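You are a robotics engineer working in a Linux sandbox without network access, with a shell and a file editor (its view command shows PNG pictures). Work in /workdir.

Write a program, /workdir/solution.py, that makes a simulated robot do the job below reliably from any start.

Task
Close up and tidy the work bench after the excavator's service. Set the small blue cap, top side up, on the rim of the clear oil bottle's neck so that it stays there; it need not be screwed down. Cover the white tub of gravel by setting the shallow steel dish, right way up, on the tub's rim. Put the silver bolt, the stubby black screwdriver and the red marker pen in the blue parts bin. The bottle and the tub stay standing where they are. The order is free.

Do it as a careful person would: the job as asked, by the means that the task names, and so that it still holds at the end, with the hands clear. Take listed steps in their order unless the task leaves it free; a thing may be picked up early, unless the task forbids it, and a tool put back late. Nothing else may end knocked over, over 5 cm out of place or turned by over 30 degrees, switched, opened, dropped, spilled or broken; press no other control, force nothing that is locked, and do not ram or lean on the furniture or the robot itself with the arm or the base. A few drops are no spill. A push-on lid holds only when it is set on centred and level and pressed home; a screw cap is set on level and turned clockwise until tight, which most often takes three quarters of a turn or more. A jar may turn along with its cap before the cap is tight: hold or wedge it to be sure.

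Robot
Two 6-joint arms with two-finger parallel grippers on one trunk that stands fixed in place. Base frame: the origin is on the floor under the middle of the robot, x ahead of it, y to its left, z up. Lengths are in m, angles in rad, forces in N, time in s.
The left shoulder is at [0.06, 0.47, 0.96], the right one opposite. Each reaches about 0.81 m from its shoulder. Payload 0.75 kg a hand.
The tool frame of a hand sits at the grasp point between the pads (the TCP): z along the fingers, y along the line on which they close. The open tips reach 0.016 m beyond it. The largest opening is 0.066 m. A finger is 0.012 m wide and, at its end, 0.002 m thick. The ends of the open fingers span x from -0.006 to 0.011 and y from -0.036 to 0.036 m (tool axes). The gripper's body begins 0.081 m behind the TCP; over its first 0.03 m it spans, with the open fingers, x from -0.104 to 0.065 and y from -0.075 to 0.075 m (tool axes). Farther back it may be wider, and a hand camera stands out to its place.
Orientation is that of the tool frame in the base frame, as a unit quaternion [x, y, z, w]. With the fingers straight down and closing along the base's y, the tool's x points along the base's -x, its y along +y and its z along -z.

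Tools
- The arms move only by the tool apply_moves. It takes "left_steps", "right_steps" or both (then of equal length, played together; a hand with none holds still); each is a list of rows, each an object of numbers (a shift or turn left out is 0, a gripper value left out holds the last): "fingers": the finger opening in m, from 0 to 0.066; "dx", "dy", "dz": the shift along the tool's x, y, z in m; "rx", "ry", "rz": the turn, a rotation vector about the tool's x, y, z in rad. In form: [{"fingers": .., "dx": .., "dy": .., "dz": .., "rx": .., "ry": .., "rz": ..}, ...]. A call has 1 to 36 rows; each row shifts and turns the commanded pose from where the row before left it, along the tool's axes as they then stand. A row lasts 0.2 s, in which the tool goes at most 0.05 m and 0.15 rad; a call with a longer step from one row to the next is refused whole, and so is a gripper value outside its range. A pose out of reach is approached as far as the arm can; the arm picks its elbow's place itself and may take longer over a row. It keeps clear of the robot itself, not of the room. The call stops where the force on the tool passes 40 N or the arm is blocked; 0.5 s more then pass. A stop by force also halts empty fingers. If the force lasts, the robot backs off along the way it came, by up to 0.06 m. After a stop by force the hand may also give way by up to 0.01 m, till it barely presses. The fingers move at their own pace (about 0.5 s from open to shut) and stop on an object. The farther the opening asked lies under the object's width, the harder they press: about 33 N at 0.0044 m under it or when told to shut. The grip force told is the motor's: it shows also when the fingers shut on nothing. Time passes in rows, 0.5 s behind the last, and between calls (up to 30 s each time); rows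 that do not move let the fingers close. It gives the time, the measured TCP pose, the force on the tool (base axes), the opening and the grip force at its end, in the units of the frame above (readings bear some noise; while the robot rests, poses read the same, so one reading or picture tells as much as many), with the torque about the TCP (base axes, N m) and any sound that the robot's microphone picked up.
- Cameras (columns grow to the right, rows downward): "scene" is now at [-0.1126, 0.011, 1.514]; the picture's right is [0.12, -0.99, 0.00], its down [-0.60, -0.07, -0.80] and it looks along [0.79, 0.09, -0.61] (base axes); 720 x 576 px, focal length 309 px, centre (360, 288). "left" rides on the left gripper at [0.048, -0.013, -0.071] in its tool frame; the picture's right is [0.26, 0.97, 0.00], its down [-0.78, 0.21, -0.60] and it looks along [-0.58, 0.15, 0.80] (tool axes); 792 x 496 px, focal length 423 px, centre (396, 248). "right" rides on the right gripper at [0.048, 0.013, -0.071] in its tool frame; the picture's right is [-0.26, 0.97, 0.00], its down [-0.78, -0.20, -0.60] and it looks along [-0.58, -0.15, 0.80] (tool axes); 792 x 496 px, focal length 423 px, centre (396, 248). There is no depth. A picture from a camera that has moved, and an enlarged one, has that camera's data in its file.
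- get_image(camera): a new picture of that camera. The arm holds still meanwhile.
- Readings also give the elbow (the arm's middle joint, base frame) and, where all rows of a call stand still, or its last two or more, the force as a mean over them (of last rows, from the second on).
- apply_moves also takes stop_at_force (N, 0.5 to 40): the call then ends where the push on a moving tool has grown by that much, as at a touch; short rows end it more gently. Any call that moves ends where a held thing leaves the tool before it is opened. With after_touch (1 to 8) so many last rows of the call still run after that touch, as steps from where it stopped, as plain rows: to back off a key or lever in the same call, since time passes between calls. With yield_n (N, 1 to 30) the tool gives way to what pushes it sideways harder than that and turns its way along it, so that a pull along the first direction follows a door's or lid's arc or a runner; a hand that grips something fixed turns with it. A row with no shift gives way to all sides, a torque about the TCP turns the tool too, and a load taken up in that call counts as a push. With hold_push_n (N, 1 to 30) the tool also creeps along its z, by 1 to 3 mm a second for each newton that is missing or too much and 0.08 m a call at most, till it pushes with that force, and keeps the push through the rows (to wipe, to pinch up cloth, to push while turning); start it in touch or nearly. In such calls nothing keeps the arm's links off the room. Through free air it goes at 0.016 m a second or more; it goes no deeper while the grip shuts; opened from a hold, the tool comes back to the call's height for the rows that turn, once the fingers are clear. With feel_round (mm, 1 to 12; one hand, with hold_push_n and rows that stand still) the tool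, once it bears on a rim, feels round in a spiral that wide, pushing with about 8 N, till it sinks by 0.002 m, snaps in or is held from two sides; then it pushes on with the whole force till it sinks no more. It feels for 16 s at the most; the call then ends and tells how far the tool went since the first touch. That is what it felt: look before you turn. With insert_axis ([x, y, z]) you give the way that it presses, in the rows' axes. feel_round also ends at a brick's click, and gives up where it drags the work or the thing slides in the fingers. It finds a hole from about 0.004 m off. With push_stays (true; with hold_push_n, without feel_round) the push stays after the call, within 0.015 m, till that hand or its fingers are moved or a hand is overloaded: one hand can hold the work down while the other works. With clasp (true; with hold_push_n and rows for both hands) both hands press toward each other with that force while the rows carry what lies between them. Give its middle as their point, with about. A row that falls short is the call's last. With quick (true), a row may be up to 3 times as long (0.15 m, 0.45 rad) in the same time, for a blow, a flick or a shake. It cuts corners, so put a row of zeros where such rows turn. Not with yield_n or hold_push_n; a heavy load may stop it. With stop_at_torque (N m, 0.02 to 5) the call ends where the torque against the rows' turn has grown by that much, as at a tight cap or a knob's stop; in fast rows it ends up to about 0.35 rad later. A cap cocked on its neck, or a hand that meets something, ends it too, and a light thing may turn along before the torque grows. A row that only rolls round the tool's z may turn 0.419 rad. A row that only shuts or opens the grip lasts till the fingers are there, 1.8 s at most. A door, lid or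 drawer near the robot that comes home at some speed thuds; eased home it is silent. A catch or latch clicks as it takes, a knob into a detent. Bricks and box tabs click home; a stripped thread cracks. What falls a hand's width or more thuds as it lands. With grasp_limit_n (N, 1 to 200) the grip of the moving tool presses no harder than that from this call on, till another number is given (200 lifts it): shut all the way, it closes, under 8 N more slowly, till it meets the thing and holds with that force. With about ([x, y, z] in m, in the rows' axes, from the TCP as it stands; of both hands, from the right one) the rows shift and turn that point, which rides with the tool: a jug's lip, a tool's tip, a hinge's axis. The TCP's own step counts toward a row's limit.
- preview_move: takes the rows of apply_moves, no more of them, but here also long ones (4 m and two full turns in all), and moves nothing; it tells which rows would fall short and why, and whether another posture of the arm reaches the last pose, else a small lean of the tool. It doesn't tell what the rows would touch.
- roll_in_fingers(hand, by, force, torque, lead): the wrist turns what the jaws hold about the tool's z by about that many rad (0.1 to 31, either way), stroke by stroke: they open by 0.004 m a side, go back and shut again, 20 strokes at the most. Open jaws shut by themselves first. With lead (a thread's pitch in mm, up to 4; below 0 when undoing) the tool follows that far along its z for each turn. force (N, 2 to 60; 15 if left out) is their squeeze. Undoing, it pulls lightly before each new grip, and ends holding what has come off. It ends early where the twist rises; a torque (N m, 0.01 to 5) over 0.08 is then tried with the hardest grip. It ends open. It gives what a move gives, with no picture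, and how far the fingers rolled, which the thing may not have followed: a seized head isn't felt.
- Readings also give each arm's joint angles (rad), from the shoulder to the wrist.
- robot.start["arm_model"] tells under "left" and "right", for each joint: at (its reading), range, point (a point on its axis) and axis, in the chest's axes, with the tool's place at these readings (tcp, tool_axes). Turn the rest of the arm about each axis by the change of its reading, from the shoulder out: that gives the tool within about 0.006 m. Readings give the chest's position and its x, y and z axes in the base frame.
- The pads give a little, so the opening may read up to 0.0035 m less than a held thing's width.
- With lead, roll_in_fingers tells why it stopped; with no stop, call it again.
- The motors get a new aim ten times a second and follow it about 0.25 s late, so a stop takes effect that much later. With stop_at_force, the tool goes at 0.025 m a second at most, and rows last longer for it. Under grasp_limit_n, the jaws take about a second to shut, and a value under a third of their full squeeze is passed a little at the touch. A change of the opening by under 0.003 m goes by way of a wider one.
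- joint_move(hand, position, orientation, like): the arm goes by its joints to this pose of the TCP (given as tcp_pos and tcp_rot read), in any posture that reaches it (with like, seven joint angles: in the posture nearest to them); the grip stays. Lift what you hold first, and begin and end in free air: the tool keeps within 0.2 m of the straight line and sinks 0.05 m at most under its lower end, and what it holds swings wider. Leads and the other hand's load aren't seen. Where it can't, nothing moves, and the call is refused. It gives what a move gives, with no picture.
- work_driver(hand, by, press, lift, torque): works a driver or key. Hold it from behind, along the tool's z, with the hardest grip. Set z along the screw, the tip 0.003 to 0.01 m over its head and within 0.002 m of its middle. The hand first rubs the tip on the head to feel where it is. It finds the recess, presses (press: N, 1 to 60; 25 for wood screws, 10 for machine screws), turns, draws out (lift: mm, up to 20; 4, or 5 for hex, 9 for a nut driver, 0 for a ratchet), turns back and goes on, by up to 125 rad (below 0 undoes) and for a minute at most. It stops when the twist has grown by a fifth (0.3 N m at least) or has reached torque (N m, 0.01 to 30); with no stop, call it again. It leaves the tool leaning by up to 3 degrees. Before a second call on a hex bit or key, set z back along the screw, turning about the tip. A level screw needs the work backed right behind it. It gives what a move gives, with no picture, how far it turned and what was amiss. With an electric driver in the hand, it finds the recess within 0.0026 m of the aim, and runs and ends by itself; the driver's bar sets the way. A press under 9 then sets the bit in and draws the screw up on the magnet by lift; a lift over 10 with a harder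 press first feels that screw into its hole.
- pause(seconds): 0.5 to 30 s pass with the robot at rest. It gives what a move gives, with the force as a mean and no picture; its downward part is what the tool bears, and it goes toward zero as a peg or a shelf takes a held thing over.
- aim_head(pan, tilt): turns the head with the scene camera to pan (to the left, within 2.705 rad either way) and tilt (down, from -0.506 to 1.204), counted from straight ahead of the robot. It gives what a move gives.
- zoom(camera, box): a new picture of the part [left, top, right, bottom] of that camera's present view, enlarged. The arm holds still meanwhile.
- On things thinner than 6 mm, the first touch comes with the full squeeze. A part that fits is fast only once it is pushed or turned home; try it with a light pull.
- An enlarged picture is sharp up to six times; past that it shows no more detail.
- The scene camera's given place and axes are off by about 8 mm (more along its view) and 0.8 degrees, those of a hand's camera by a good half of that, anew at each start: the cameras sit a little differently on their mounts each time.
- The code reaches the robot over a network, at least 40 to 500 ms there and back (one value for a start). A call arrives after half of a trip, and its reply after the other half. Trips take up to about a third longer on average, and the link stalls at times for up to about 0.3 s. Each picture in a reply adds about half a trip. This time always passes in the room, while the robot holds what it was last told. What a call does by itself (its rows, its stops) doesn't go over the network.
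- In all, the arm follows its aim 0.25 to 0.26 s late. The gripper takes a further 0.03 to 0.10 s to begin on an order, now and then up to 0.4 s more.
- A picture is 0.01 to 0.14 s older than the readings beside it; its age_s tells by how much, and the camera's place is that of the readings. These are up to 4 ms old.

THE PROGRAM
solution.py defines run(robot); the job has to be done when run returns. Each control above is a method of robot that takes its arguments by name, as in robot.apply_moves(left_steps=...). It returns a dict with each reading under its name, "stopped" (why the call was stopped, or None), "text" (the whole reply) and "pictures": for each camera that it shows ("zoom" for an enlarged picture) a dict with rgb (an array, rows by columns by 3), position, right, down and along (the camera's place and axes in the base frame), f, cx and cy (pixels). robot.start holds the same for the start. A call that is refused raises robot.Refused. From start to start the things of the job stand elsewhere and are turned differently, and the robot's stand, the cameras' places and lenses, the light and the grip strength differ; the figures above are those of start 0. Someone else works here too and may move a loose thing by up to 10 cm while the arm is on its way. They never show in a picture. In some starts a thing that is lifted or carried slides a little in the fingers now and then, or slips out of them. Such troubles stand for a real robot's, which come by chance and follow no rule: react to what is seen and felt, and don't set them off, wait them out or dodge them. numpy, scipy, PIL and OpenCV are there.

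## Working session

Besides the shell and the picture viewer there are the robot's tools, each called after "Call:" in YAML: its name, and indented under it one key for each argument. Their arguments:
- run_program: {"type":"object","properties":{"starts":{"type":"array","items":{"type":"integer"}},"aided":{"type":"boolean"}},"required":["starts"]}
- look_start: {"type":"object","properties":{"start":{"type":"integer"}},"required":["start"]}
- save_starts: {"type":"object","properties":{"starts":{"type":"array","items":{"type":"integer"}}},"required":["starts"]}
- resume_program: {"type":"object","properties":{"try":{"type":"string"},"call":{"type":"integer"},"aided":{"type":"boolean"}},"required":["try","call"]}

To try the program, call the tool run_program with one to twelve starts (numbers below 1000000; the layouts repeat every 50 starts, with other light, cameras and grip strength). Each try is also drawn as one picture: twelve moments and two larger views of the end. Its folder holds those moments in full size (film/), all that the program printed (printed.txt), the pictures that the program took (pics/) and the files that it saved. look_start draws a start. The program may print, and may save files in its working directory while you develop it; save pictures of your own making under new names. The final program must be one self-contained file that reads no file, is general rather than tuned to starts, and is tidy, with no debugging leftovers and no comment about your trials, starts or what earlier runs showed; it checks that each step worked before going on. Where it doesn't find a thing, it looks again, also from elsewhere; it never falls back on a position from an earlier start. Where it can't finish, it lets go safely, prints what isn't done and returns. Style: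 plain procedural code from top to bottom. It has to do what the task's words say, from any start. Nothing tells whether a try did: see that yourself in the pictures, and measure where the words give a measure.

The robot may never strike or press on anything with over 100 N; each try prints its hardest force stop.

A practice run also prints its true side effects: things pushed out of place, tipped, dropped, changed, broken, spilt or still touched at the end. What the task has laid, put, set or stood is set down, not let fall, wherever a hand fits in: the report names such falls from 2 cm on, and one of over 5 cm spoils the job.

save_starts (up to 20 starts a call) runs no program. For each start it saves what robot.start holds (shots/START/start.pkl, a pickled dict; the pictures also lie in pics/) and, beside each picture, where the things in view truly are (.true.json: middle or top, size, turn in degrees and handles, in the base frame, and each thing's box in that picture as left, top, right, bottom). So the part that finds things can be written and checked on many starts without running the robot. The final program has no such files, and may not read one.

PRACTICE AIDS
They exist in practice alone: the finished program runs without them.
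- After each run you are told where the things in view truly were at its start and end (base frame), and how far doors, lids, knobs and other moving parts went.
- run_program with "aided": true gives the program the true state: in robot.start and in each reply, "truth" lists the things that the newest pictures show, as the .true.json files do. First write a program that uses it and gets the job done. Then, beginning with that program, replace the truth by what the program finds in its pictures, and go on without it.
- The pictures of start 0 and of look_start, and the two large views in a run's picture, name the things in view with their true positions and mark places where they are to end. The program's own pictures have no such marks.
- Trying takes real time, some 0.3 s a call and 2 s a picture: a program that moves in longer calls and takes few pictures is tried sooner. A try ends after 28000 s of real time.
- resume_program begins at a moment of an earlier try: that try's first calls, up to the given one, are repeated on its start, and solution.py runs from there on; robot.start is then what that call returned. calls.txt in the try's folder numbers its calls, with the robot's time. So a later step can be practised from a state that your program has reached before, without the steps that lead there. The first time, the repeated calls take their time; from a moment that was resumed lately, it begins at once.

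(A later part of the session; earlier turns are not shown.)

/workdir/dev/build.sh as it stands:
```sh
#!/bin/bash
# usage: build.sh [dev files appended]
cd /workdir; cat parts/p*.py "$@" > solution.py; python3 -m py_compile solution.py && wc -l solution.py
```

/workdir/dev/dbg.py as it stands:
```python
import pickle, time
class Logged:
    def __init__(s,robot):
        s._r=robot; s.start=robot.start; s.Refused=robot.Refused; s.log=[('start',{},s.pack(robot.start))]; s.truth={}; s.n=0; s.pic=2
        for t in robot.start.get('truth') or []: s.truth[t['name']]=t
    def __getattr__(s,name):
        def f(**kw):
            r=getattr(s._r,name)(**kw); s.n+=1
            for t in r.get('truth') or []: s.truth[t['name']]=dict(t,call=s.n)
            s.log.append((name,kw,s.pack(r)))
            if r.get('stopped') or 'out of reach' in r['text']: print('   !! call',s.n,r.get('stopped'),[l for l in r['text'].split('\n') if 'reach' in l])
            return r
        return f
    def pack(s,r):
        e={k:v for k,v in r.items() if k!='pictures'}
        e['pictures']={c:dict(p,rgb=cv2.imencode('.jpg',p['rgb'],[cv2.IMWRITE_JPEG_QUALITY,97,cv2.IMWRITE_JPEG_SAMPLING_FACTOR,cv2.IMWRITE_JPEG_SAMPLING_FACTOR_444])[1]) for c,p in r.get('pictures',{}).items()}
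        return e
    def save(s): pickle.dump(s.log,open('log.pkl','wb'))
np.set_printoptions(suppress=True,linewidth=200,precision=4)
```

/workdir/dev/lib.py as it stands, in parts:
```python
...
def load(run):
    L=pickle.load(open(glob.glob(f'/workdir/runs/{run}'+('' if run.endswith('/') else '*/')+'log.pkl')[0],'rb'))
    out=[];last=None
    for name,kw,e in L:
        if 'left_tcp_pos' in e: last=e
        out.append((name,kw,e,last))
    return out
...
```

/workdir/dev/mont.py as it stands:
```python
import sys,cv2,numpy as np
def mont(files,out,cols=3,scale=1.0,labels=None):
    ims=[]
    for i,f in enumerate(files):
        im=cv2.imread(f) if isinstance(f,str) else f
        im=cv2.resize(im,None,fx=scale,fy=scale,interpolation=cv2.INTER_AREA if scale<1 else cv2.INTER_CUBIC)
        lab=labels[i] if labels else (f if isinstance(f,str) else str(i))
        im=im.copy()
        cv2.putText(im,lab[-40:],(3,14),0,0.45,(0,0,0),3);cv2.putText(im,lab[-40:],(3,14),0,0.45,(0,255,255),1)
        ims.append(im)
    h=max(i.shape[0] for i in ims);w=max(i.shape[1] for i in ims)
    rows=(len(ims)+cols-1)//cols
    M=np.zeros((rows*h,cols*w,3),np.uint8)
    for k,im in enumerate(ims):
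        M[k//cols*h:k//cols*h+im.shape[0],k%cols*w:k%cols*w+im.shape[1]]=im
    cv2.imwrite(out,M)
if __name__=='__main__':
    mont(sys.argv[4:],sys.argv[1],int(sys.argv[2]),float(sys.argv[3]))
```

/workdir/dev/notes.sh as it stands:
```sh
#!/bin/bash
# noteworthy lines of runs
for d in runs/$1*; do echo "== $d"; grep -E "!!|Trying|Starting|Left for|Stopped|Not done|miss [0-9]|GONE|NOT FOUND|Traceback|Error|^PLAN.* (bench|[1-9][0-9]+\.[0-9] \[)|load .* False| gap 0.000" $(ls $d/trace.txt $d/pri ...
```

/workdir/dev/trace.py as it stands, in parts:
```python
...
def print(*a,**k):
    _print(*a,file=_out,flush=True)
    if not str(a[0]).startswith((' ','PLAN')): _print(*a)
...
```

```bash
cd /workdir && sed -n '/^PLAN 324 cap/,/on rim cap/p' runs/020_start1/trace.txt | sed -E 's/T\[bottle.*tilt ([0-9]+) @[0-9]+\]/B\1/; s/ gap 0.03[0-9]+//' | cut -c1-120 | grep -v "load cap" | head -90; python3 - <<'E'
exec(open('/workdir/dev/lib.py').read())
L=load('020_start1/')
print([t for t in L[400][2].get('truth',[]) if t['name'] in('lid','bottle of hydraulic oil')] or [t for e in L[400:410] for t in e[2].get('truth') or [] if t['name']=='lid'][:1])
E
```

```text
PLAN 324 cap right bottle 0.6 [-0.98  0.52 -0.47  0.23  0.    0.    0.    0.14  0.    0.    0.    0.  ] T[cap 0.490 -0.4
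   327 expect cap right sc 0.80 sh 1.00 there err [10.3  3.7  0. ] yaw 0 tilt 0/0
   328 aim [-0.1  0.6] above 41.7
   333 lower left 0.4 T[cap 0.490 -0.450 0.908 yaw -90 tilt 0 @333] 
   334 aim [ 0.9 -0.1] above 7.1
   335 expect cap right sc 0.81 sh 1.00 there err [10.3  3.9  0. ] yaw 0 tilt 0/0
   337 lower left 0.5 T[cap 0.490 -0.450 0.908 yaw -90 tilt 0 @337] 
   344 expect bottle None sc 0.74 sh 1.00 there err [10.4  4.3  0. ] yaw 0 tilt 0/0
   344 aim [0.1 1. ] above 37.2
   350 lower left -5.4 T[cap 0.602 -0.368 1.098 yaw -82 tilt 1 @350] B0
   354 aim [0.1 0.7] above 2.4
   355 neck sc 0.87 sh 0.62 [-1.6  0.3  0.1]
   355 lower left -2.2 T[cap 0.602 -0.368 1.098 yaw -82 tilt 1 @355] B0
   360 aim [1.1 0.9] above 0.8
   361 neck sc 0.86 sh 0.63 [-1.8  0.4  0.3]
   367 lower left -0.4 T[cap 0.603 -0.366 1.100 yaw -82 tilt 2 @367] B0
   372 aim [-0.3 -0.6] above -0.1
   373 neck sc 0.88 sh 0.59 [-1.6  0.3  0.5]
   382 lower left -1.2 T[cap 0.600 -0.370 1.099 yaw -82 tilt 1 @382] B0
   387 aim [0.3 0.6] above 0.4
   388 neck sc 0.87 sh 0.61 [-1.6  0.1 -0. ]
   394 lower left -1.2 T[cap 0.599 -0.368 1.098 yaw -82 tilt 1 @394] B0
   399 aim [0.9 0.7] above 2.9
   404 lower left 6.5 T[cap 0.605 -0.367 1.096 yaw -82 tilt 1 @404] B0
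   405 neck sc 0.86 sh 0.64 [-1.1  0.4  0.6]
   412 lower left -2.7 T[cap 0.603 -0.368 1.097 yaw -82 tilt 1 @412] B0
   416 aim [ 0.2 -0.3] above -0.6
   417 neck sc 0.88 sh 0.59 [-1.4  0.5  0. ]
   424 lower left -2.6 T[cap 0.599 -0.367 1.097 yaw -82 tilt 0 @424] B0
   429 aim [-0.7 -1. ] above -0.5
   430 neck sc 0.89 sh 0.58 [-2.9 -0.5  0.3]
   438 lower left -0.8 T[cap 0.601 -0.368 1.099 yaw -82 tilt 1 @438] B0
   440 aim [-0.   0.4] above 0.0
   441 neck sc 0.89 sh 0.57 [-1.4  0.3  0. ]
   449 lower left -3.3 T[cap 0.600 -0.370 1.096 yaw -82 tilt 0 @449] B0
   454 aim [-0.1 -0.2] above 0.4
   458 lower left -2.7 T[cap 0.602 -0.368 1.087 yaw -82 tilt 0 @458] B0
   460 let go T[cap 0.602 -0.368 1.086 yaw -82 tilt 0 @460] B0
   464 on rim cap err [10.2  4.3 -1.1] yaw 0 tilt 1/0 False T[cap 0.602 -0.368 1.086 yaw -82 tilt 0 @464] B0
[{'name': 'lid', 'centre': [0.604, -0.367, 1.099], 'size': [0.034, 0.034, 0.016], 'yaw': -82.0, 'tilt': 2, 'foot_top_z': [1.09, 1.107]}, {'name': 'bottle of hydraulic oil', 'centre': [0.603, -0.368, 0.994], 'size': [0.068, 0.068, 0.188], 'yaw': 33.0, 'tilt': 0, 'foot_top_z': [0.9, 1.088]}]
```

```bash
cd /workdir && dev/build.sh dev/dbg.py dev/trace.py
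```

```text
1855 solution.py
```

Call:
run_program:
  starts: [52,54,55,56,57,58,59,60,61,62,64,66]
  aided: true

```text
start 52: the program ran to its end; ended at 704 s after 432 calls; force stops 0; side effects: marker pen was let fall 3 cm into its place; stubby screwdriver was let fall 3 cm into its place; bolt was let fall 2 cm into its place; picture: runs/021_start52/film.png
truly, at the start (base frame, m): lid middle [0.54, -0.5, 0.908], turned -90.0 degrees; bottle of hydraulic oil middle [0.405, -0.352, 0.994], turned -82.0 degrees; steel parts dish middle [0.62, -0.04, 0.921], turned -90.0 degrees; tub of model gravel middle [0.515, -0.214, 0.943], turned 100.0 degrees; marker pen middle [0.381, 0.328, 0.909], turned -110.0 degrees; parts bin middle [0.67, 0.18, 0.962], turned -5.0 degrees; stubby screwdriver middle [0.423, 0.043, 0.916], turned 178.0 degrees; bolt middle [0.401, -0.139, 0.909], turned 128.0 degrees; kitchen scale tare button middle [0.634, 0.355, 0.919], slid to -0.0 (shut 0.0, open 0.002)
truly, at the end (base frame, m): lid middle [0.405, -0.352, 1.086], turned -67.0 degrees; bottle of hydraulic oil middle [0.405, -0.352, 0.994], turned -82.0 degrees; steel parts dish middle [0.512, -0.217, 0.996], turned -105.0 degrees; tub of model gravel middle [0.515, -0.214, 0.943], turned 100.0 degrees; marker pen middle [0.67, 0.215, 0.913], turned 0.0 degrees; parts bin middle [0.668, 0.18, 0.962], turned -5.0 degrees; stubby screwdriver middle [0.676, 0.145, 0.913], turned 171.0 degrees; bolt middle [0.683, 0.179, 0.913], turned 167.0 degrees; kitchen scale tare button middle [0.634, 0.355, 0.919], slid to -0.0 (shut 0.0, open 0.002)
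truly, parts that move: kitchen scale tare button slides from 0 (shut) to 2 (open) mm: -0 at the start, -0 to -0 on the way, -0 at the end; left bench drawer slides from 0 (shut) to 340 (open) mm: 0 at the start, 0 to 0 on the way, 0 at the end; right bench drawer slides from 0 (shut) to 340 (open) mm: 0 at the start, 0 to 0 on the way, 0 at the end; charger start key slides from 0 (shut) to 2 (open) mm: -0 at the start, -0 to -0 on the way, -0 at the end; oil flow dial turns from -120 (shut) to 120 (open) degrees: 0 at the start, 0 to 0 on the way, 0 at the end; transmitter power switch slides from -12 (shut) to 0 (open) mm: -0 at the start, -0 to -0 on the way, -0 at the end; left stick sideways turns from 0 (shut) to 25 (open) degrees: -0 at the start, -0 to -0 on the way, -0 at the end
Trying again: the screwdriver does not come to rest where it should.
Trying again: the screwdriver does not come to rest where it should.
Trying again: the screwdriver does not come to rest where it should.
All done.

start 54: the program ran to its end; ended at 457 s after 276 calls; force stops 0; side effects: none; picture: runs/021_start54/film.png
truly, at the start (base frame, m): lid middle [0.49, -0.35, 0.908], turned -90.0 degrees; bottle of hydraulic oil middle [0.335, -0.176, 0.994], turned 46.0 degrees; steel parts dish middle [0.57, 0.11, 0.921], turned -90.0 degrees; tub of model gravel middle [0.503, -0.077, 0.943], turned 114.0 degrees; marker pen middle [0.433, 0.487, 0.909], turned 151.0 degrees; parts bin middle [0.438, 0.299, 0.962], turned -85.0 degrees; stubby screwdriver middle [0.35, 0.151, 0.916], turned 76.0 degrees; bolt middle [0.356, 0.021, 0.909], turned -88.0 degrees
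truly, at the end (base frame, m): lid middle [0.335, -0.176, 1.086], turned -49.0 degrees; bottle of hydraulic oil middle [0.335, -0.176, 0.994], turned 46.0 degrees; steel parts dish middle [0.501, -0.069, 0.996], turned -163.0 degrees; tub of model gravel middle [0.503, -0.077, 0.943], turned 114.0 degrees; marker pen middle [0.429, 0.293, 0.912], turned -55.0 degrees; parts bin middle [0.438, 0.299, 0.962], turned -85.0 degrees; stubby screwdriver middle [0.38, 0.293, 0.92], turned 98.0 degrees; bolt middle [0.459, 0.329, 0.913], turned 94.0 degrees
truly, parts that move: kitchen scale tare button slides from 0 (shut) to 2 (open) mm: -0 at the start, -0 to -0 on the way, -0 at the end; left bench drawer slides from 0 (shut) to 340 (open) mm: 0 at the start, 0 to 0 on the way, 0 at the end; charger start key slides from 0 (shut) to 2 (open) mm: -0 at the start, -0 to -0 on the way, -0 at the end; oil flow dial turns from -120 (shut) to 120 (open) degrees: 0 at the start, 0 to 0 on the way, 0 at the end; transmitter power switch slides from -12 (shut) to 0 (open) mm: -0 at the start, -0 to -0 on the way, -0 at the end; right stick turns from 0 (shut) to 25 (open) degrees: 0 at the start, 0 to 0 on the way, 0 at the end; right bench drawer slides from 0 (shut) to 340 (open) mm: 0 at the start, 0 to 0 on the way, 0 at the end; right stick sideways turns from 0 (shut) to 25 (open) degrees: -0 at the start, -0 to -0 on the way, -0 at the end
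All done.

start 55: the program ran to its end; ended at 415 s after 309 calls; force stops 0; side effects: none; picture: runs/021_start55/film.png
truly, at the start (base frame, m): lid middle [0.54, -0.45, 0.908], turned -90.0 degrees; bottle of hydraulic oil middle [0.42, -0.379, 0.994], turned 154.0 degrees; steel parts dish middle [0.62, 0.01, 0.921], turned -90.0 degrees; tub of model gravel middle [0.58, -0.171, 0.943], turned -50.0 degrees; marker pen middle [0.416, 0.358, 0.909], turned -174.0 degrees; parts bin middle [0.576, 0.228, 0.962], turned -87.0 degrees; stubby screwdriver middle [0.474, 0.091, 0.916], turned -165.0 degrees; bolt middle [0.467, -0.014, 0.909], turned -100.0 degrees; kitchen scale tare button middle [0.634, 0.405, 0.919], slid to -0.0 (shut 0.0, open 0.002)
truly, at the end (base frame, m): lid middle [0.421, -0.379, 1.086], turned -146.0 degrees; bottle of hydraulic oil middle [0.421, -0.379, 0.994], turned 155.0 degrees; steel parts dish middle [0.574, -0.174, 0.996], turned -90.0 degrees; tub of model gravel middle [0.58, -0.171, 0.943], turned -49.0 degrees; marker pen middle [0.587, 0.23, 0.914], turned 108.0 degrees; parts bin middle [0.576, 0.228, 0.962], turned -87.0 degrees; stubby screwdriver middle [0.537, 0.223, 0.92], turned 101.0 degrees; bolt middle [0.648, 0.21, 0.913], turned -59.0 degrees
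truly, parts that move: kitchen scale tare button slides from 0 (shut) to 2 (open) mm: -0 at the start, -0 to -0 on the way, -0 at the end; left bench drawer slides from 0 (shut) to 340 (open) mm: 0 at the start, 0 to 0 on the way, 0 at the end; charger start key slides from 0 (shut) to 2 (open) mm: -0 at the start, -0 to -0 on the way, -0 at the end; right bench drawer slides from 0 (shut) to 340 (open) mm: 0 at the start, 0 to 0 on the way, 0 at the end; right stick sideways turns from 0 (shut) to 25 (open) degrees: -0 at the start, -0 to -0 on the way, -0 at the end; left stick sideways turns from 0 (shut) to 25 (open) degrees: -0 at the start, -0 to -0 on the way, -0 at the end
All done.

start 56: the program ran to its end; ended at 434 s after 322 calls; force stops 0; side effects: none; picture: runs/021_start56/film.png
truly, at the start (base frame, m): lid middle [0.49, -0.4, 0.908], turned -90.0 degrees; bottle of hydraulic oil middle [0.44, -0.235, 0.994], turned -74.0 degrees; steel parts dish middle [0.559, 0.066, 0.921], turned -72.0 degrees; tub of model gravel middle [0.49, -0.1, 0.943], turned -90.0 degrees; marker pen middle [0.399, 0.557, 0.909], turned -24.0 degrees; parts bin middle [0.427, 0.358, 0.962], turned -164.0 degrees; stubby screwdriver middle [0.393, 0.015, 0.916], turned 103.0 degrees; bolt middle [0.321, 0.032, 0.909], turned -97.0 degrees
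truly, at the end (base frame, m): lid middle [0.443, -0.234, 1.086], turned -70.0 degrees; bottle of hydraulic oil middle [0.443, -0.234, 0.994], turned -74.0 degrees; steel parts dish middle [0.488, -0.094, 0.996], turned -136.0 degrees; tub of model gravel middle [0.49, -0.1, 0.943], turned -90.0 degrees; parts bin middle [0.427, 0.358, 0.962], turned -164.0 degrees
truly, parts that move: left bench drawer slides from 0 (shut) to 340 (open) mm: 0 at the start, 0 to 0 on the way, 0 at the end; kitchen scale tare button slides from 0 (shut) to 2 (open) mm: -0 at the start, -0 to -0 on the way, -0 at the end; charger start key slides from 0 (shut) to 2 (open) mm: -0 at the start, -0 to -0 on the way, -0 at the end; right bench drawer slides from 0 (shut) to 340 (open) mm: 0 at the start, 0 to 0 on the way, 0 at the end; oil flow dial turns from -120 (shut) to 120 (open) degrees: 0 at the start, 0 to 0 on the way, 0 at the end; transmitter power switch slides from -12 (shut) to 0 (open) mm: -0 at the start, -0 to -0 on the way, -0 at the end; right stick turns from 0 (shut) to 25 (open) degrees: 0 at the start, 0 to 0 on the way, 0 at the end; right stick sideways turns from 0 (shut) to 25 (open) degrees: -0 at the start, -0 to -0 on the way, -0 at the end
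Starting over: the screwdriver is not where it was.
All done.

start 57: the program ran to its end; ended at 394 s after 283 calls; force stops 0; side effects: none; picture: runs/021_start57/film.png
truly, at the start (base frame, m): lid middle [0.44, -0.4, 0.908], turned -90.0 degrees; bottle of hydraulic oil middle [0.38, -0.22, 0.994], turned 8.0 degrees; steel parts dish middle [0.51, 0.06, 0.921], turned -90.0 degrees; tub of model gravel middle [0.493, -0.089, 0.943], turned -4.0 degrees; marker pen middle [0.418, 0.507, 0.909], turned -143.0 degrees; parts bin middle [0.435, 0.292, 0.962], turned -88.0 degrees; stubby screwdriver middle [0.29, 0.123, 0.916], turned 110.0 degrees; bolt middle [0.331, -0.051, 0.909], turned -138.0 degrees; kitchen scale tare button middle [0.534, 0.455, 0.919], slid to -0.0 (shut 0.0, open 0.002); kitchen scale middle [0.62, 0.51, 0.909], turned -90.0 degrees; left bench drawer middle [0.418, 0.315, 0.789], slid to 0.0 (shut 0.0, open 0.34); right bench drawer middle [0.418, -0.27, 0.789], slid to 0.0 (shut 0.0, open 0.34)
truly, at the end (base frame, m): lid middle [0.381, -0.219, 1.086], turned -68.0 degrees; bottle of hydraulic oil middle [0.381, -0.219, 0.994], turned 7.0 degrees; steel parts dish middle [0.493, -0.084, 0.996], turned -163.0 degrees; tub of model gravel middle [0.493, -0.089, 0.943], turned -4.0 degrees; marker pen middle [0.416, 0.289, 0.913], turned 122.0 degrees; parts bin middle [0.435, 0.292, 0.962], turned -88.0 degrees; stubby screwdriver middle [0.463, 0.289, 0.92], turned -92.0 degrees; kitchen scale middle [0.62, 0.51, 0.909], turned -90.0 degrees; left bench drawer middle [0.418, 0.315, 0.789], slid to 0.0 (shut 0.0, open 0.34)
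truly, parts that move: kitchen scale tare button slides from 0 (shut) to 2 (open) mm: -0 at the start, -0 to -0 on the way, -0 at the end; left bench drawer slides from 0 (shut) to 340 (open) mm: 0 at the start, 0 to 0 on the way, 0 at the end; right bench drawer slides from 0 (shut) to 340 (open) mm: 0 at the start, 0 to 0 on the way, 0 at the end; charger start key slides from 0 (shut) to 2 (open) mm: -0 at the start, -0 to -0 on the way, -0 at the end; oil flow dial turns from -120 (shut) to 120 (open) degrees: 0 at the start, 0 to 0 on the way, 0 at the end; transmitter power switch slides from -12 (shut) to 0 (open) mm: -0 at the start, -0 to -0 on the way, -0 at the end; right stick turns from 0 (shut) to 25 (open) degrees: 0 at the start, 0 to 0 on the way, 0 at the end; left stick turns from 0 (shut) to 25 (open) degrees: 0 at the start, 0 to 0 on the way, 0 at the end
All done.

start 58: the program ran to its end; ended at 526 s after 354 calls; force stops 0; side effects: none; picture: runs/021_start58/film.png
truly, at the start (base frame, m): lid middle [0.49, -0.25, 0.908], turned -90.0 degrees; bottle of hydraulic oil middle [0.461, -0.097, 0.994], turned 78.0 degrees; steel parts dish middle [0.592, 0.199, 0.921], turned -176.0 degrees; tub of model gravel middle [0.544, 0.036, 0.943], turned 82.0 degrees; marker pen middle [0.354, 0.449, 0.909], turned -77.0 degrees; parts bin middle [0.562, 0.404, 0.962], turned 72.0 degrees; stubby screwdriver middle [0.324, 0.227, 0.916], turned 98.0 degrees; bolt middle [0.434, 0.17, 0.909], turned -115.0 degrees
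truly, at the end (base frame, m): lid middle [0.461, -0.097, 1.086], turned -73.0 degrees; bottle of hydraulic oil middle [0.461, -0.097, 0.994], turned 78.0 degrees; steel parts dish middle [0.545, 0.037, 0.996], turned 148.0 degrees; tub of model gravel middle [0.544, 0.036, 0.943], turned 82.0 degrees; parts bin middle [0.562, 0.404, 0.962], turned 72.0 degrees; stubby screwdriver middle [0.602, 0.4, 0.92], turned -104.0 degrees; left bench drawer middle [0.468, 0.465, 0.789], slid to 0.0 (shut 0.0, open 0.34)
truly, parts that move: left bench drawer slides from 0 (shut) to 340 (open) mm: 0 at the start, 0 to 0 on the way, 0 at the end; kitchen scale tare button slides from 0 (shut) to 2 (open) mm: -0 at the start, -0 to -0 on the way, -0 at the end; right bench drawer slides from 0 (shut) to 340 (open) mm: 0 at the start, 0 to 0 on the way, 0 at the end; charger start key slides from 0 (shut) to 2 (open) mm: -0 at the start, -0 to -0 on the way, -0 at the end; oil flow dial turns from -120 (shut) to 120 (open) degrees: 0 at the start, 0 to 0 on the way, 0 at the end; right stick turns from 0 (shut) to 25 (open) degrees: 0 at the start, 0 to 0 on the way, 0 at the end; transmitter power switch slides from -12 (shut) to 0 (open) mm: -0 at the start, -0 to -0 on the way, -0 at the end; right stick sideways turns from 0 (shut) to 25 (open) degrees: -0 at the start, -0 to -0 on the way, -0 at the end
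Starting over: the marker is not where it was.
All done.

start 59: the program ran to its end; ended at 427 s after 307 calls; force stops 0; side effects: none; picture: runs/021_start59/film.png
truly, at the start (base frame, m): lid middle [0.49, -0.55, 0.908], turned -90.0 degrees; bottle of hydraulic oil middle [0.529, -0.434, 0.994], turned -85.0 degrees; steel parts dish middle [0.57, -0.09, 0.921], turned -90.0 degrees; tub of model gravel middle [0.43, -0.298, 0.943], turned -105.0 degrees; marker pen middle [0.367, 0.395, 0.909], turned 82.0 degrees; parts bin middle [0.486, 0.146, 0.962], turned 91.0 degrees; stubby screwdriver middle [0.341, 0.008, 0.916], turned -17.0 degrees; bolt middle [0.366, -0.187, 0.909], turned 164.0 degrees
truly, at the end (base frame, m): lid middle [0.527, -0.435, 1.086], turned -96.0 degrees; bottle of hydraulic oil middle [0.527, -0.435, 0.994], turned -85.0 degrees; steel parts dish middle [0.432, -0.299, 0.996], turned -103.0 degrees; tub of model gravel middle [0.43, -0.298, 0.943], turned -105.0 degrees; marker pen middle [0.489, 0.142, 0.912], turned 55.0 degrees; parts bin middle [0.486, 0.146, 0.962], turned 91.0 degrees; stubby screwdriver middle [0.541, 0.142, 0.92], turned 81.0 degrees; bolt middle [0.458, 0.169, 0.912], turned -87.0 degrees; kitchen scale tare button middle [0.584, 0.305, 0.919], slid to -0.0 (shut 0.0, open 0.002); right bench drawer middle [0.468, -0.42, 0.789], slid to 0.0 (shut 0.0, open 0.34)
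truly, parts that move: right bench drawer slides from 0 (shut) to 340 (open) mm: 0 at the start, 0 to 0 on the way, 0 at the end; kitchen scale tare button slides from 0 (shut) to 2 (open) mm: -0 at the start, -0 to -0 on the way, -0 at the end; charger start key slides from 0 (shut) to 2 (open) mm: -0 at the start, -0 to -0 on the way, -0 at the end; left bench drawer slides from 0 (shut) to 340 (open) mm: 0 at the start, 0 to 0 on the way, 0 at the end; right stick sideways turns from 0 (shut) to 25 (open) degrees: -0 at the start, -0 to -0 on the way, -0 at the end; right stick turns from 0 (shut) to 25 (open) degrees: 0 at the start, 0 to 0 on the way, 0 at the end; left stick sideways turns from 0 (shut) to 25 (open) degrees: -0 at the start, -0 to -0 on the way, -0 at the end; oil flow dial turns from -120 (shut) to 120 (open) degrees: 0 at the start, 0 to 0 on the way, 0 at the end
All done.

start 60: the program ran to its end; ended at 437 s after 288 calls; force stops 0; side effects: none; picture: runs/021_start60/film.png
truly, at the start (base frame, m): lid middle [0.44, -0.4, 0.908], turned -90.0 degrees; bottle of hydraulic oil middle [0.335, -0.212, 0.994], turned 82.0 degrees; steel parts dish middle [0.525, 0.064, 0.921], turned -8.0 degrees; tub of model gravel middle [0.49, -0.13, 0.943], turned -80.0 degrees; marker pen middle [0.33, 0.498, 0.909], turned 151.0 degrees; parts bin middle [0.538, 0.304, 0.962], turned 89.0 degrees; stubby screwdriver middle [0.351, 0.079, 0.916], turned -160.0 degrees; bolt middle [0.335, -0.051, 0.909], turned -90.0 degrees; kitchen scale tare button middle [0.534, 0.455, 0.919], slid to -0.0 (shut 0.0, open 0.002); kitchen scale middle [0.62, 0.51, 0.909], turned -90.0 degrees; left bench drawer middle [0.418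, 0.315, 0.789], slid to 0.0 (shut 0.0, open 0.34); right bench drawer middle [0.418, -0.27, 0.789], slid to 0.0 (shut 0.0, open 0.34)
truly, at the end (base frame, m): lid middle [0.335, -0.212, 1.086], turned -57.0 degrees; bottle of hydraulic oil middle [0.335, -0.212, 0.994], turned 82.0 degrees; steel parts dish middle [0.49, -0.133, 0.996], turned 85.0 degrees; tub of model gravel middle [0.49, -0.13, 0.943], turned -80.0 degrees; marker pen middle [0.496, 0.304, 0.913], turned 126.0 degrees; parts bin middle [0.538, 0.304, 0.962], turned 89.0 degrees; stubby screwdriver middle [0.57, 0.307, 0.92], turned -96.0 degrees; bolt middle [0.522, 0.335, 0.913], turned 82.0 degrees; kitchen scale tare button middle [0.534, 0.455, 0.919], slid to -0.0 (shut 0.0, open 0.002); kitchen scale middle [0.62, 0.51, 0.909], turned -90.0 degrees; left bench drawer middle [0.418, 0.315, 0.789], slid to 0.0 (shut 0.0, open 0.34)
truly, parts that move: kitchen scale tare button slides from 0 (shut) to 2 (open) mm: -0 at the start, -0 to -0 on the way, -0 at the end; left bench drawer slides from 0 (shut) to 340 (open) mm: 0 at the start, 0 to 0 on the way, 0 at the end; right bench drawer slides from 0 (shut) to 340 (open) mm: 0 at the start, 0 to 0 on the way, 0 at the end; charger start key slides from 0 (shut) to 2 (open) mm: -0 at the start, -0 to -0 on the way, -0 at the end; oil flow dial turns from -120 (shut) to 120 (open) degrees: 0 at the start, 0 to 0 on the way, 0 at the end; transmitter power switch slides from -12 (shut) to 0 (open) mm: -0 at the start, -0 to -0 on the way, -0 at the end; right stick turns from 0 (shut) to 25 (open) degrees: 0 at the start, 0 to 0 on the way, 0 at the end; left stick turns from 0 (shut) to 25 (open) degrees: 0 at the start, 0 to 0 on the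 way, 0 at the end
All done.

start 61: the program ran to its end; ended at 478 s after 340 calls; force stops 1, the hardest at 40 N; side effects: none; picture: runs/021_start61/film.png
truly, at the start (base frame, m): lid middle [0.54, -0.45, 0.908], turned -90.0 degrees; bottle of hydraulic oil middle [0.451, -0.294, 0.994], turned 51.0 degrees; steel parts dish middle [0.62, 0.01, 0.921], turned -90.0 degrees; tub of model gravel middle [0.598, -0.226, 0.943], turned 165.0 degrees; marker pen middle [0.409, 0.33, 0.909], turned 92.0 degrees; parts bin middle [0.57, 0.219, 0.962], turned -73.0 degrees; stubby screwdriver middle [0.41, 0.06, 0.916], turned -178.0 degrees; bolt middle [0.423, -0.062, 0.909], turned -66.0 degrees; kitchen scale tare button middle [0.634, 0.405, 0.919], slid to -0.0 (shut 0.0, open 0.002)
truly, at the end (base frame, m): lid middle [0.456, -0.296, 1.086], turned -77.0 degrees; bottle of hydraulic oil middle [0.456, -0.296, 0.994], turned 51.0 degrees; steel parts dish middle [0.585, -0.227, 0.996], turned -162.0 degrees; tub of model gravel middle [0.589, -0.229, 0.943], turned 166.0 degrees; marker pen middle [0.586, 0.225, 0.913], turned -43.0 degrees; parts bin middle [0.57, 0.219, 0.962], turned -73.0 degrees; stubby screwdriver middle [0.544, 0.212, 0.92], turned 101.0 degrees; bolt middle [0.502, 0.229, 0.913], turned 113.0 degrees; kitchen scale tare button middle [0.634, 0.405, 0.919], slid to -0.0 (shut 0.0, open 0.002)
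truly, parts that move: kitchen scale tare button slides from 0 (shut) to 2 (open) mm: -0 at the start, -0 to -0 on the way, -0 at the end; left bench drawer slides from 0 (shut) to 340 (open) mm: 0 at the start, 0 to 0 on the way, 0 at the end; charger start key slides from 0 (shut) to 2 (open) mm: -0 at the start, -0 to -0 on the way, -0 at the end; right bench drawer slides from 0 (shut) to 340 (open) mm: 0 at the start, 0 to 0 on the way, 0 at the end; right stick sideways turns from 0 (shut) to 25 (open) degrees: -0 at the start, -0 to -0 on the way, -0 at the end; left stick sideways turns from 0 (shut) to 25 (open) degrees: -0 at the start, -0 to -0 on the way, -0 at the end
All done.

start 62: the program ran to its end; ended at 406 s after 284 calls; force stops 0; side effects: none; picture: runs/021_start62/film.png
truly, at the start (base frame, m): lid middle [0.49, -0.45, 0.908], turned -90.0 degrees; bottle of hydraulic oil middle [0.422, -0.384, 0.994], turned 9.0 degrees; steel parts dish middle [0.57, 0.01, 0.921], turned -90.0 degrees; tub of model gravel middle [0.441, -0.163, 0.943], turned -58.0 degrees; marker pen middle [0.392, 0.414, 0.909], turned 55.0 degrees; parts bin middle [0.511, 0.234, 0.962], turned -99.0 degrees; stubby screwdriver middle [0.344, 0.089, 0.916], turned -169.0 degrees; bolt middle [0.403, -0.042, 0.909], turned 172.0 degrees; kitchen scale tare button middle [0.584, 0.405, 0.919], slid to -0.0 (shut 0.0, open 0.002); right bench drawer middle [0.468, -0.32, 0.789], slid to 0.0 (shut 0.0, open 0.34); kitchen scale middle [0.67, 0.46, 0.909], turned -90.0 degrees
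truly, at the end (base frame, m): lid middle [0.422, -0.384, 1.086], turned 161.0 degrees; bottle of hydraulic oil middle [0.422, -0.384, 0.994], turned 9.0 degrees; steel parts dish middle [0.442, -0.16, 0.996], turned -95.0 degrees; tub of model gravel middle [0.441, -0.163, 0.943], turned -58.0 degrees; marker pen middle [0.543, 0.229, 0.913], turned 114.0 degrees; parts bin middle [0.511, 0.234, 0.962], turned -99.0 degrees; stubby screwdriver middle [0.482, 0.237, 0.92], turned 85.0 degrees; bolt middle [0.448, 0.274, 0.913], turned -80.0 degrees; kitchen scale tare button middle [0.584, 0.405, 0.919], slid to -0.0 (shut 0.0, open 0.002)
truly, parts that move: kitchen scale tare button slides from 0 (shut) to 2 (open) mm: -0 at the start, -0 to -0 on the way, -0 at the end; right bench drawer slides from 0 (shut) to 340 (open) mm: 0 at the start, 0 to 0 on the way, 0 at the end; left bench drawer slides from 0 (shut) to 340 (open) mm: 0 at the start, 0 to 0 on the way, 0 at the end; charger start key slides from 0 (shut) to 2 (open) mm: -0 at the start, -0 to -0 on the way, -0 at the end; oil flow dial turns from -120 (shut) to 120 (open) degrees: 0 at the start, 0 to 0 on the way, 0 at the end; transmitter power switch slides from -12 (shut) to 0 (open) mm: -0 at the start, -0 to -0 on the way, -0 at the end; right stick sideways turns from 0 (shut) to 25 (open) degrees: -0 at the start, -0 to -0 on the way, -0 at the end; left stick sideways turns from 0 (shut) to 25 (open) degrees: -0 at the start, -0 to -0 on the way, -0 at the end
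All done.

start 64: the program ran to its end; ended at 588 s after 333 calls; force stops 0; side effects: none; picture: runs/021_start64/film.png
truly, at the start (base frame, m): lid middle [0.54, -0.3, 0.908], turned -90.0 degrees; bottle of hydraulic oil middle [0.452, -0.133, 0.994], turned -70.0 degrees; steel parts dish middle [0.62, 0.16, 0.921], turned -90.0 degrees; tub of model gravel middle [0.566, -0.004, 0.943], turned -78.0 degrees; marker pen middle [0.438, 0.493, 0.909], turned -175.0 degrees; parts bin middle [0.536, 0.349, 0.962], turned -79.0 degrees; stubby screwdriver middle [0.441, 0.163, 0.916], turned 85.0 degrees; bolt middle [0.438, -0.024, 0.909], turned 145.0 degrees; kitchen scale tare button middle [0.634, 0.555, 0.919], slid to -0.0 (shut 0.0, open 0.002); left bench drawer middle [0.518, 0.415, 0.789], slid to 0.0 (shut 0.0, open 0.34)
truly, at the end (base frame, m): lid middle [0.452, -0.133, 1.086], turned -64.0 degrees; bottle of hydraulic oil middle [0.452, -0.133, 0.994], turned -70.0 degrees; steel parts dish middle [0.564, 0.0, 0.996], turned -147.0 degrees; tub of model gravel middle [0.566, -0.004, 0.943], turned -78.0 degrees; marker pen middle [0.497, 0.34, 0.913], turned -40.0 degrees; parts bin middle [0.536, 0.349, 0.962], turned -79.0 degrees; stubby screwdriver middle [0.564, 0.346, 0.92], turned -78.0 degrees
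truly, parts that move: kitchen scale tare button slides from 0 (shut) to 2 (open) mm: -0 at the start, -0 to -0 on the way, -0 at the end; left bench drawer slides from 0 (shut) to 340 (open) mm: 0 at the start, 0 to 0 on the way, 0 at the end; charger start key slides from 0 (shut) to 2 (open) mm: -0 at the start, -0 to -0 on the way, -0 at the end; oil flow dial turns from -120 (shut) to 120 (open) degrees: 0 at the start, 0 to 0 on the way, 0 at the end; transmitter power switch slides from -12 (shut) to 0 (open) mm: -0 at the start, -0 to -0 on the way, -0 at the end; right stick turns from 0 (shut) to 25 (open) degrees: 0 at the start, 0 to 0 on the way, 0 at the end; right stick sideways turns from 0 (shut) to 25 (open) degrees: -0 at the start, -0 to -0 on the way, -0 at the end; right bench drawer slides from 0 (shut) to 340 (open) mm: 0 at the start, 0 to 0 on the way, 0 at the end
Starting over: the screwdriver has slipped out of the fingers.
All done.

start 66: the program ran to its end; ended at 511 s after 340 calls; force stops 0; side effects: none; picture: runs/021_start66/film.png
truly, at the start (base frame, m): lid middle [0.54, -0.35, 0.908], turned -90.0 degrees; bottle of hydraulic oil middle [0.405, -0.115, 0.994], turned 167.0 degrees; steel parts dish middle [0.624, 0.118, 0.921], turned -170.0 degrees; tub of model gravel middle [0.599, -0.163, 0.943], turned -54.0 degrees; marker pen middle [0.517, 0.497, 0.909], turned 30.0 degrees; parts bin middle [0.555, 0.298, 0.962], turned -91.0 degrees; stubby screwdriver middle [0.371, 0.17, 0.916], turned 98.0 degrees; bolt middle [0.46, 0.086, 0.909], turned -7.0 degrees; kitchen scale tare button middle [0.634, 0.505, 0.919], slid to -0.0 (shut 0.0, open 0.002); left bench drawer middle [0.518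, 0.365, 0.789], slid to 0.0 (shut 0.0, open 0.34)
truly, at the end (base frame, m): lid middle [0.405, -0.115, 1.086], turned -58.0 degrees; bottle of hydraulic oil middle [0.405, -0.115, 0.994], turned 167.0 degrees; steel parts dish middle [0.599, -0.164, 0.996], turned -161.0 degrees; tub of model gravel middle [0.599, -0.163, 0.943], turned -54.0 degrees; marker pen middle [0.534, 0.298, 0.913], turned -54.0 degrees; parts bin middle [0.555, 0.298, 0.962], turned -91.0 degrees; stubby screwdriver middle [0.591, 0.299, 0.92], turned -76.0 degrees; bolt middle [0.514, 0.273, 0.912], turned -83.0 degrees
truly, parts that move: kitchen scale tare button slides from 0 (shut) to 2 (open) mm: -0 at the start, -0 to -0 on the way, -0 at the end; left bench drawer slides from 0 (shut) to 340 (open) mm: 0 at the start, 0 to 0 on the way, 0 at the end; charger start key slides from 0 (shut) to 2 (open) mm: -0 at the start, -0 to -0 on the way, -0 at the end; oil flow dial turns from -120 (shut) to 120 (open) degrees: 0 at the start, 0 to 0 on the way, 0 at the end; right bench drawer slides from 0 (shut) to 340 (open) mm: 0 at the start, 0 to 0 on the way, 0 at the end; transmitter power switch slides from -12 (shut) to 0 (open) mm: -0 at the start, -0 to -0 on the way, -0 at the end; right stick turns from 0 (shut) to 25 (open) degrees: 0 at the start, 0 to 0 on the way, 0 at the end; right stick sideways turns from 0 (shut) to 25 (open) degrees: -0 at the start, -0 to -0 on the way, -0 at the end
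All done.
```

```bash
cd /workdir; dev/notes.sh 021 | grep -vE "find (marker|cap) 1 None NOT|miss 1[0-9]$|load dish False"; sed -n '/PLAN.* screwdriver/,/let go/p' runs/021_start52/trace.txt | sed -E 's/ T\[bin.*//' | cut -c1-140 | head -70
```

```text
== runs/021_start52
PLAN 41 marker left bin 22.6 [ 0.47  0.39  0.03 -0.04  0.02 -0.02  0.    1.56 -0.06 -0.55  0.    0.  ]
PLAN 41 marker left bin 22.6 [ 0.47  0.39  0.03 -0.04  0.02 -0.02  0.    1.56 -0.06 -0.55  0.    0.  ]
PLAN 86 screwdriver left bin 14.5 [-0.27 -0.23  0.3   0.37 -0.02 -0.02  0.01 -1.56  0.    0.29  0.02  0.  ]
PLAN 86 screwdriver left bin 14.1 [-0.34 -0.97  0.19  0.9  -0.03 -0.02  0.01 -1.58 -0.34  0.44  0.    0.  ]
Trying again: the screwdriver does not come to rest where it should.
Trying again: the screwdriver does not come to rest where it should.
Trying again: the screwdriver does not come to rest where it should.
PLAN 207 screwdriver left bin 15.0 [-0.37 -0.61  0.36  0.79 -0.02 -0.    0.   -1.58 -0.04  0.17  0.02  0.  ]
PLAN 207 screwdriver left bin 14.4 [-0.07 -0.45  0.34  0.68 -0.02 -0.   -0.01 -1.65  0.05  0.14  0.02  0.  ]
PLAN 260 bolt right bench 26.5 [ 0.4   0.46 -0.05  0.1  -0.    0.42 -0.07 -1.48  0.    0.    0.    0.  ]
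PLAN 386 bolt left bin 18.9 [ 0.05 -0.15  0.68 -0.38 -0.01  0.    0.01 -1.69  0.21 -0.15  0.02  0.  ]
== runs/021_start54
== runs/021_start55
== runs/021_start56
    92 expect screwdriver left sc 0.19 sh 0.73 GONE err [13.7 54.3  0.8] yaw 3 tilt 1/0
Starting over: the screwdriver is not where it was.
== runs/021_start57
== runs/021_start58
    45 expect marker left sc 0.19 sh 0.80 GONE err [ -7.4 -66.4   0. ] yaw -1 tilt 0/0
Starting over: the marker is not where it was.
== runs/021_start59
PLAN 135 bolt left bin 11.9 [-0.64  0.75 -0.81  0.99 -0.01 -0.03  0.02 -1.28 -0.41 -0.51  0.    0.  ]
== runs/021_start60
== runs/021_start61
   !! call 196 stopped in row 3 (right hand): the force on the tool passed its limit at 40 N 
   197 miss 21
== runs/021_start62
== runs/021_start64
   !! call 111 stopped in row 1 (left hand): the held thing left the tool; the commanded pose is now the measured one []
Starting over: the screwdriver has slipped out of the fingers.
== runs/021_start66
PLAN 182 dish left bench 16.3 [ 0.71  0.57 -0.47  0.24  0.    0.44  0.09  0.48  0.    0.    0.   -2.93]
PLAN 182 dish left bench 14.5 [ 0.63  0.39 -0.37 -0.86  0.    0.43  0.09 -0.29  0.    0.    0.   -2.14]
PLAN 86 screwdriver left bin 14.5 [-0.27 -0.23  0.3   0.37 -0.02 -0.02  0.01 -1.56  0.    0.29  0.02  0.  ] T[screwdriver 0.423 0.043 0.916 
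PLAN 86 screwdriver left bin 14.1 [-0.34 -0.97  0.19  0.9  -0.03 -0.02  0.01 -1.58 -0.34  0.44  0.    0.  ] T[screwdriver 0.423 0.043 0.916 
    90 expect screwdriver left sc 0.78 sh 1.00 there err [-3.5  3.2 -2.5] yaw -1 tilt 10/0
    92 expect screwdriver left sc 0.80 sh 1.00 there err [-3.9  3.1 -2.2] yaw -1 tilt 9/0
    93 aim [-0.3  0.4] above 48.9
    96 lower left -0.6 T[screwdriver 0.423 0.043 0.916 yaw 178 tilt 0 @96] 
    96 aim [-0.2  0.4] above 7.4
    97 expect screwdriver left sc 0.74 sh 0.94 there err [-3.6  2.9 -2.2] yaw -1 tilt 9/0
   100 lower left 0.6 T[screwdriver 0.423 0.043 0.916 yaw 178 tilt 0 @100] 
   102 held screwdriver err [-3.9  3.4 -3. ] yaw -2 tilt 9/0 gap 0.0343
   102 placing [-0.02   0.008 -1.562 -0.001  0.305  0.017] fall 24
   106 held screwdriver err [-2.8  3.1 -2.7] yaw -0 tilt 28/20 gap 0.0337
   107 expect bin None sc 0.81 sh 0.82 there err [-1.3  2.8  0.5] yaw -0 tilt 0/0
   108 aim [-0.1 -1.3] above 132.1
   110 expect bin None sc 0.82 sh 0.68 there err [-1.3  2.7  0.5] yaw -0 tilt 0/0
   110 aim [ 0.2 -0.7] above 46.2
   114 lower left 10.2 T[screwdriver 0.676 0.199 0.959 yaw 177 tilt 12 @114]
   116 aim [ 0.6 -0.8] above 17.5
   118 lower left 18.6 T[screwdriver 0.675 0.200 0.958 yaw 178 tilt 11 @118]
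Trying again: the screwdriver does not come to rest where it should.
   119 miss 14
   130 survey ['marker'] missing ['screwdriver'] cpu 78 MB 464 t 251.6
   130 held screwdriver err [-1.9  1.2 -3.1] yaw -1 tilt 17/25 gap 0.0337
   130 placing [-0.02   0.008 -1.564 -0.001  0.305  0.017] fall 24
   132 miss 12
   132 held screwdriver err [-2.3  3.3 -3.1] yaw -0 tilt 28/22 gap 0.0336
   133 expect bin None sc 0.81 sh 0.81 there err [-1.3  2.8  0.5] yaw -0 tilt 0/0
   134 aim [-1.3  0.7] above 114.1
   137 expect bin None sc 0.82 sh 0.68 there err [-1.3  2.7  0.5] yaw -0 tilt 0/0
   138 aim [-0.4  0.2] above 42.8
   142 lower left 12.1 T[screwdriver 0.675 0.200 0.960 yaw 176 tilt 14 @142]
   143 aim [-0.1  0.5] above 18.5
   145 lower left 19.3 T[screwdriver 0.673 0.201 0.959 yaw 177 tilt 13 @145]
Trying again: the screwdriver does not come to rest where it should.
   158 survey ['marker'] missing ['screwdriver'] cpu 81 MB 464 t 294.0
   158 held screwdriver err [-2.8  2.1 -2.2] yaw -1 tilt 17/21 gap 0.0333
   158 placing [-0.02   0.008 -1.564  0.002  0.305  0.017] fall 24
   160 held screwdriver err [-2.6  2.7  0.8] yaw -0 tilt 29/32 gap 0.0333
   161 expect bin None sc 0.80 sh 0.84 there err [-1.3  3.8  0.5] yaw -0 tilt 0/0
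   162 aim [-0.1  0.7] above 135.2
   164 expect bin None sc 0.82 sh 0.67 there err [-1.   3.4  0.5] yaw 0 tilt 0/0
   164 aim [0.4 0.6] above 39.9
   168 lower left 10.1 T[screwdriver 0.675 0.201 0.955 yaw 175 tilt 22 @168]
   169 aim [0.3 0.4] above 16.9
   171 lower left 18.0 T[screwdriver 0.674 0.202 0.954 yaw 176 tilt 21 @171]
Trying again: the screwdriver does not come to rest where it should.
   183 survey ['marker'] missing ['screwdriver'] cpu 84 MB 464 t 330.7
   183 held screwdriver err [-2.7  2.3  0.2] yaw -0 tilt 16/18 gap 0.0333
   183 placing [ 0.441  0.132 -1.51   0.     0.     0.   ] fall 0
   184 held screwdriver err [-2.7  2.7  0.3] yaw -1 tilt 5/13 gap 0.0333
   184 aim [-0.   0.8] above 46.5
   188 lower left -0.0 T[screwdriver 0.446 0.128 0.924 yaw -86 tilt 10 @188]
   189 aim [-0.1  0.5] above 8.4
   194 lower left 2.0 T[screwdriver 0.443 0.129 0.917 yaw -86 tilt 9 @194]
   196 let go T[screwdriver 0.446 0.130 0.916 yaw -86 tilt 0 @196]
PLAN 207 screwdriver left bin 15.0 [-0.37 -0.61  0.36  0.79 -0.02 -0.    0.   -1.58 -0.04  0.17  0.02  0.  ] T[screwdriver 0.446 0.130 0.916
PLAN 207 screwdriver left bin 14.4 [-0.07 -0.45  0.34  0.68 -0.02 -0.   -0.01 -1.65  0.05  0.14  0.02  0.  ] T[screwdriver 0.446 0.130 0.916
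   210 expect screwdriver left sc 0.70 sh 1.00 there err [-4.1  1.5 -0.2] yaw -3 tilt 2/0
   212 expect screwdriver left sc 0.73 sh 1.00 there err [-4.4  1.4 -0.3] yaw -3 tilt 3/0
   213 aim [-1.  -0.8] above 45.1
   217 lower left -2.4 T[screwdriver 0.446 0.130 0.916 yaw -86 tilt 0 @217] 
   217 aim [-0.7  0.3] above 5.6
   218 expect screwdriver left sc 0.69 sh 1.00 there err [-5.   1.9  0.8] yaw -4 tilt 1/0
   221 lower left 0.6 T[screwdriver 0.446 0.130 0.916 yaw -86 tilt 0 @221] 
   223 held screwdriver err [-4.1  1.3 -0.2] yaw -2 tilt 3/1 gap 0.0346
   223 placing [-0.004  0.007 -1.553 -0.036  0.182  0.02 ] fall 22
   225 held screwdriver err [-3.7  3.6 -0.5] yaw -3 tilt 22/20 gap 0.0342
   226 expect bin None sc 0.79 sh 0.83 there err [-1.3  3.2  0.5] yaw -0 tilt 0/0
   227 aim [ 1.1 -0.6] above 138.8
   229 expect bin None sc 0.80 sh 0.72 there err [-1.2  2.6  0.5] yaw 0 tilt 0/0
```

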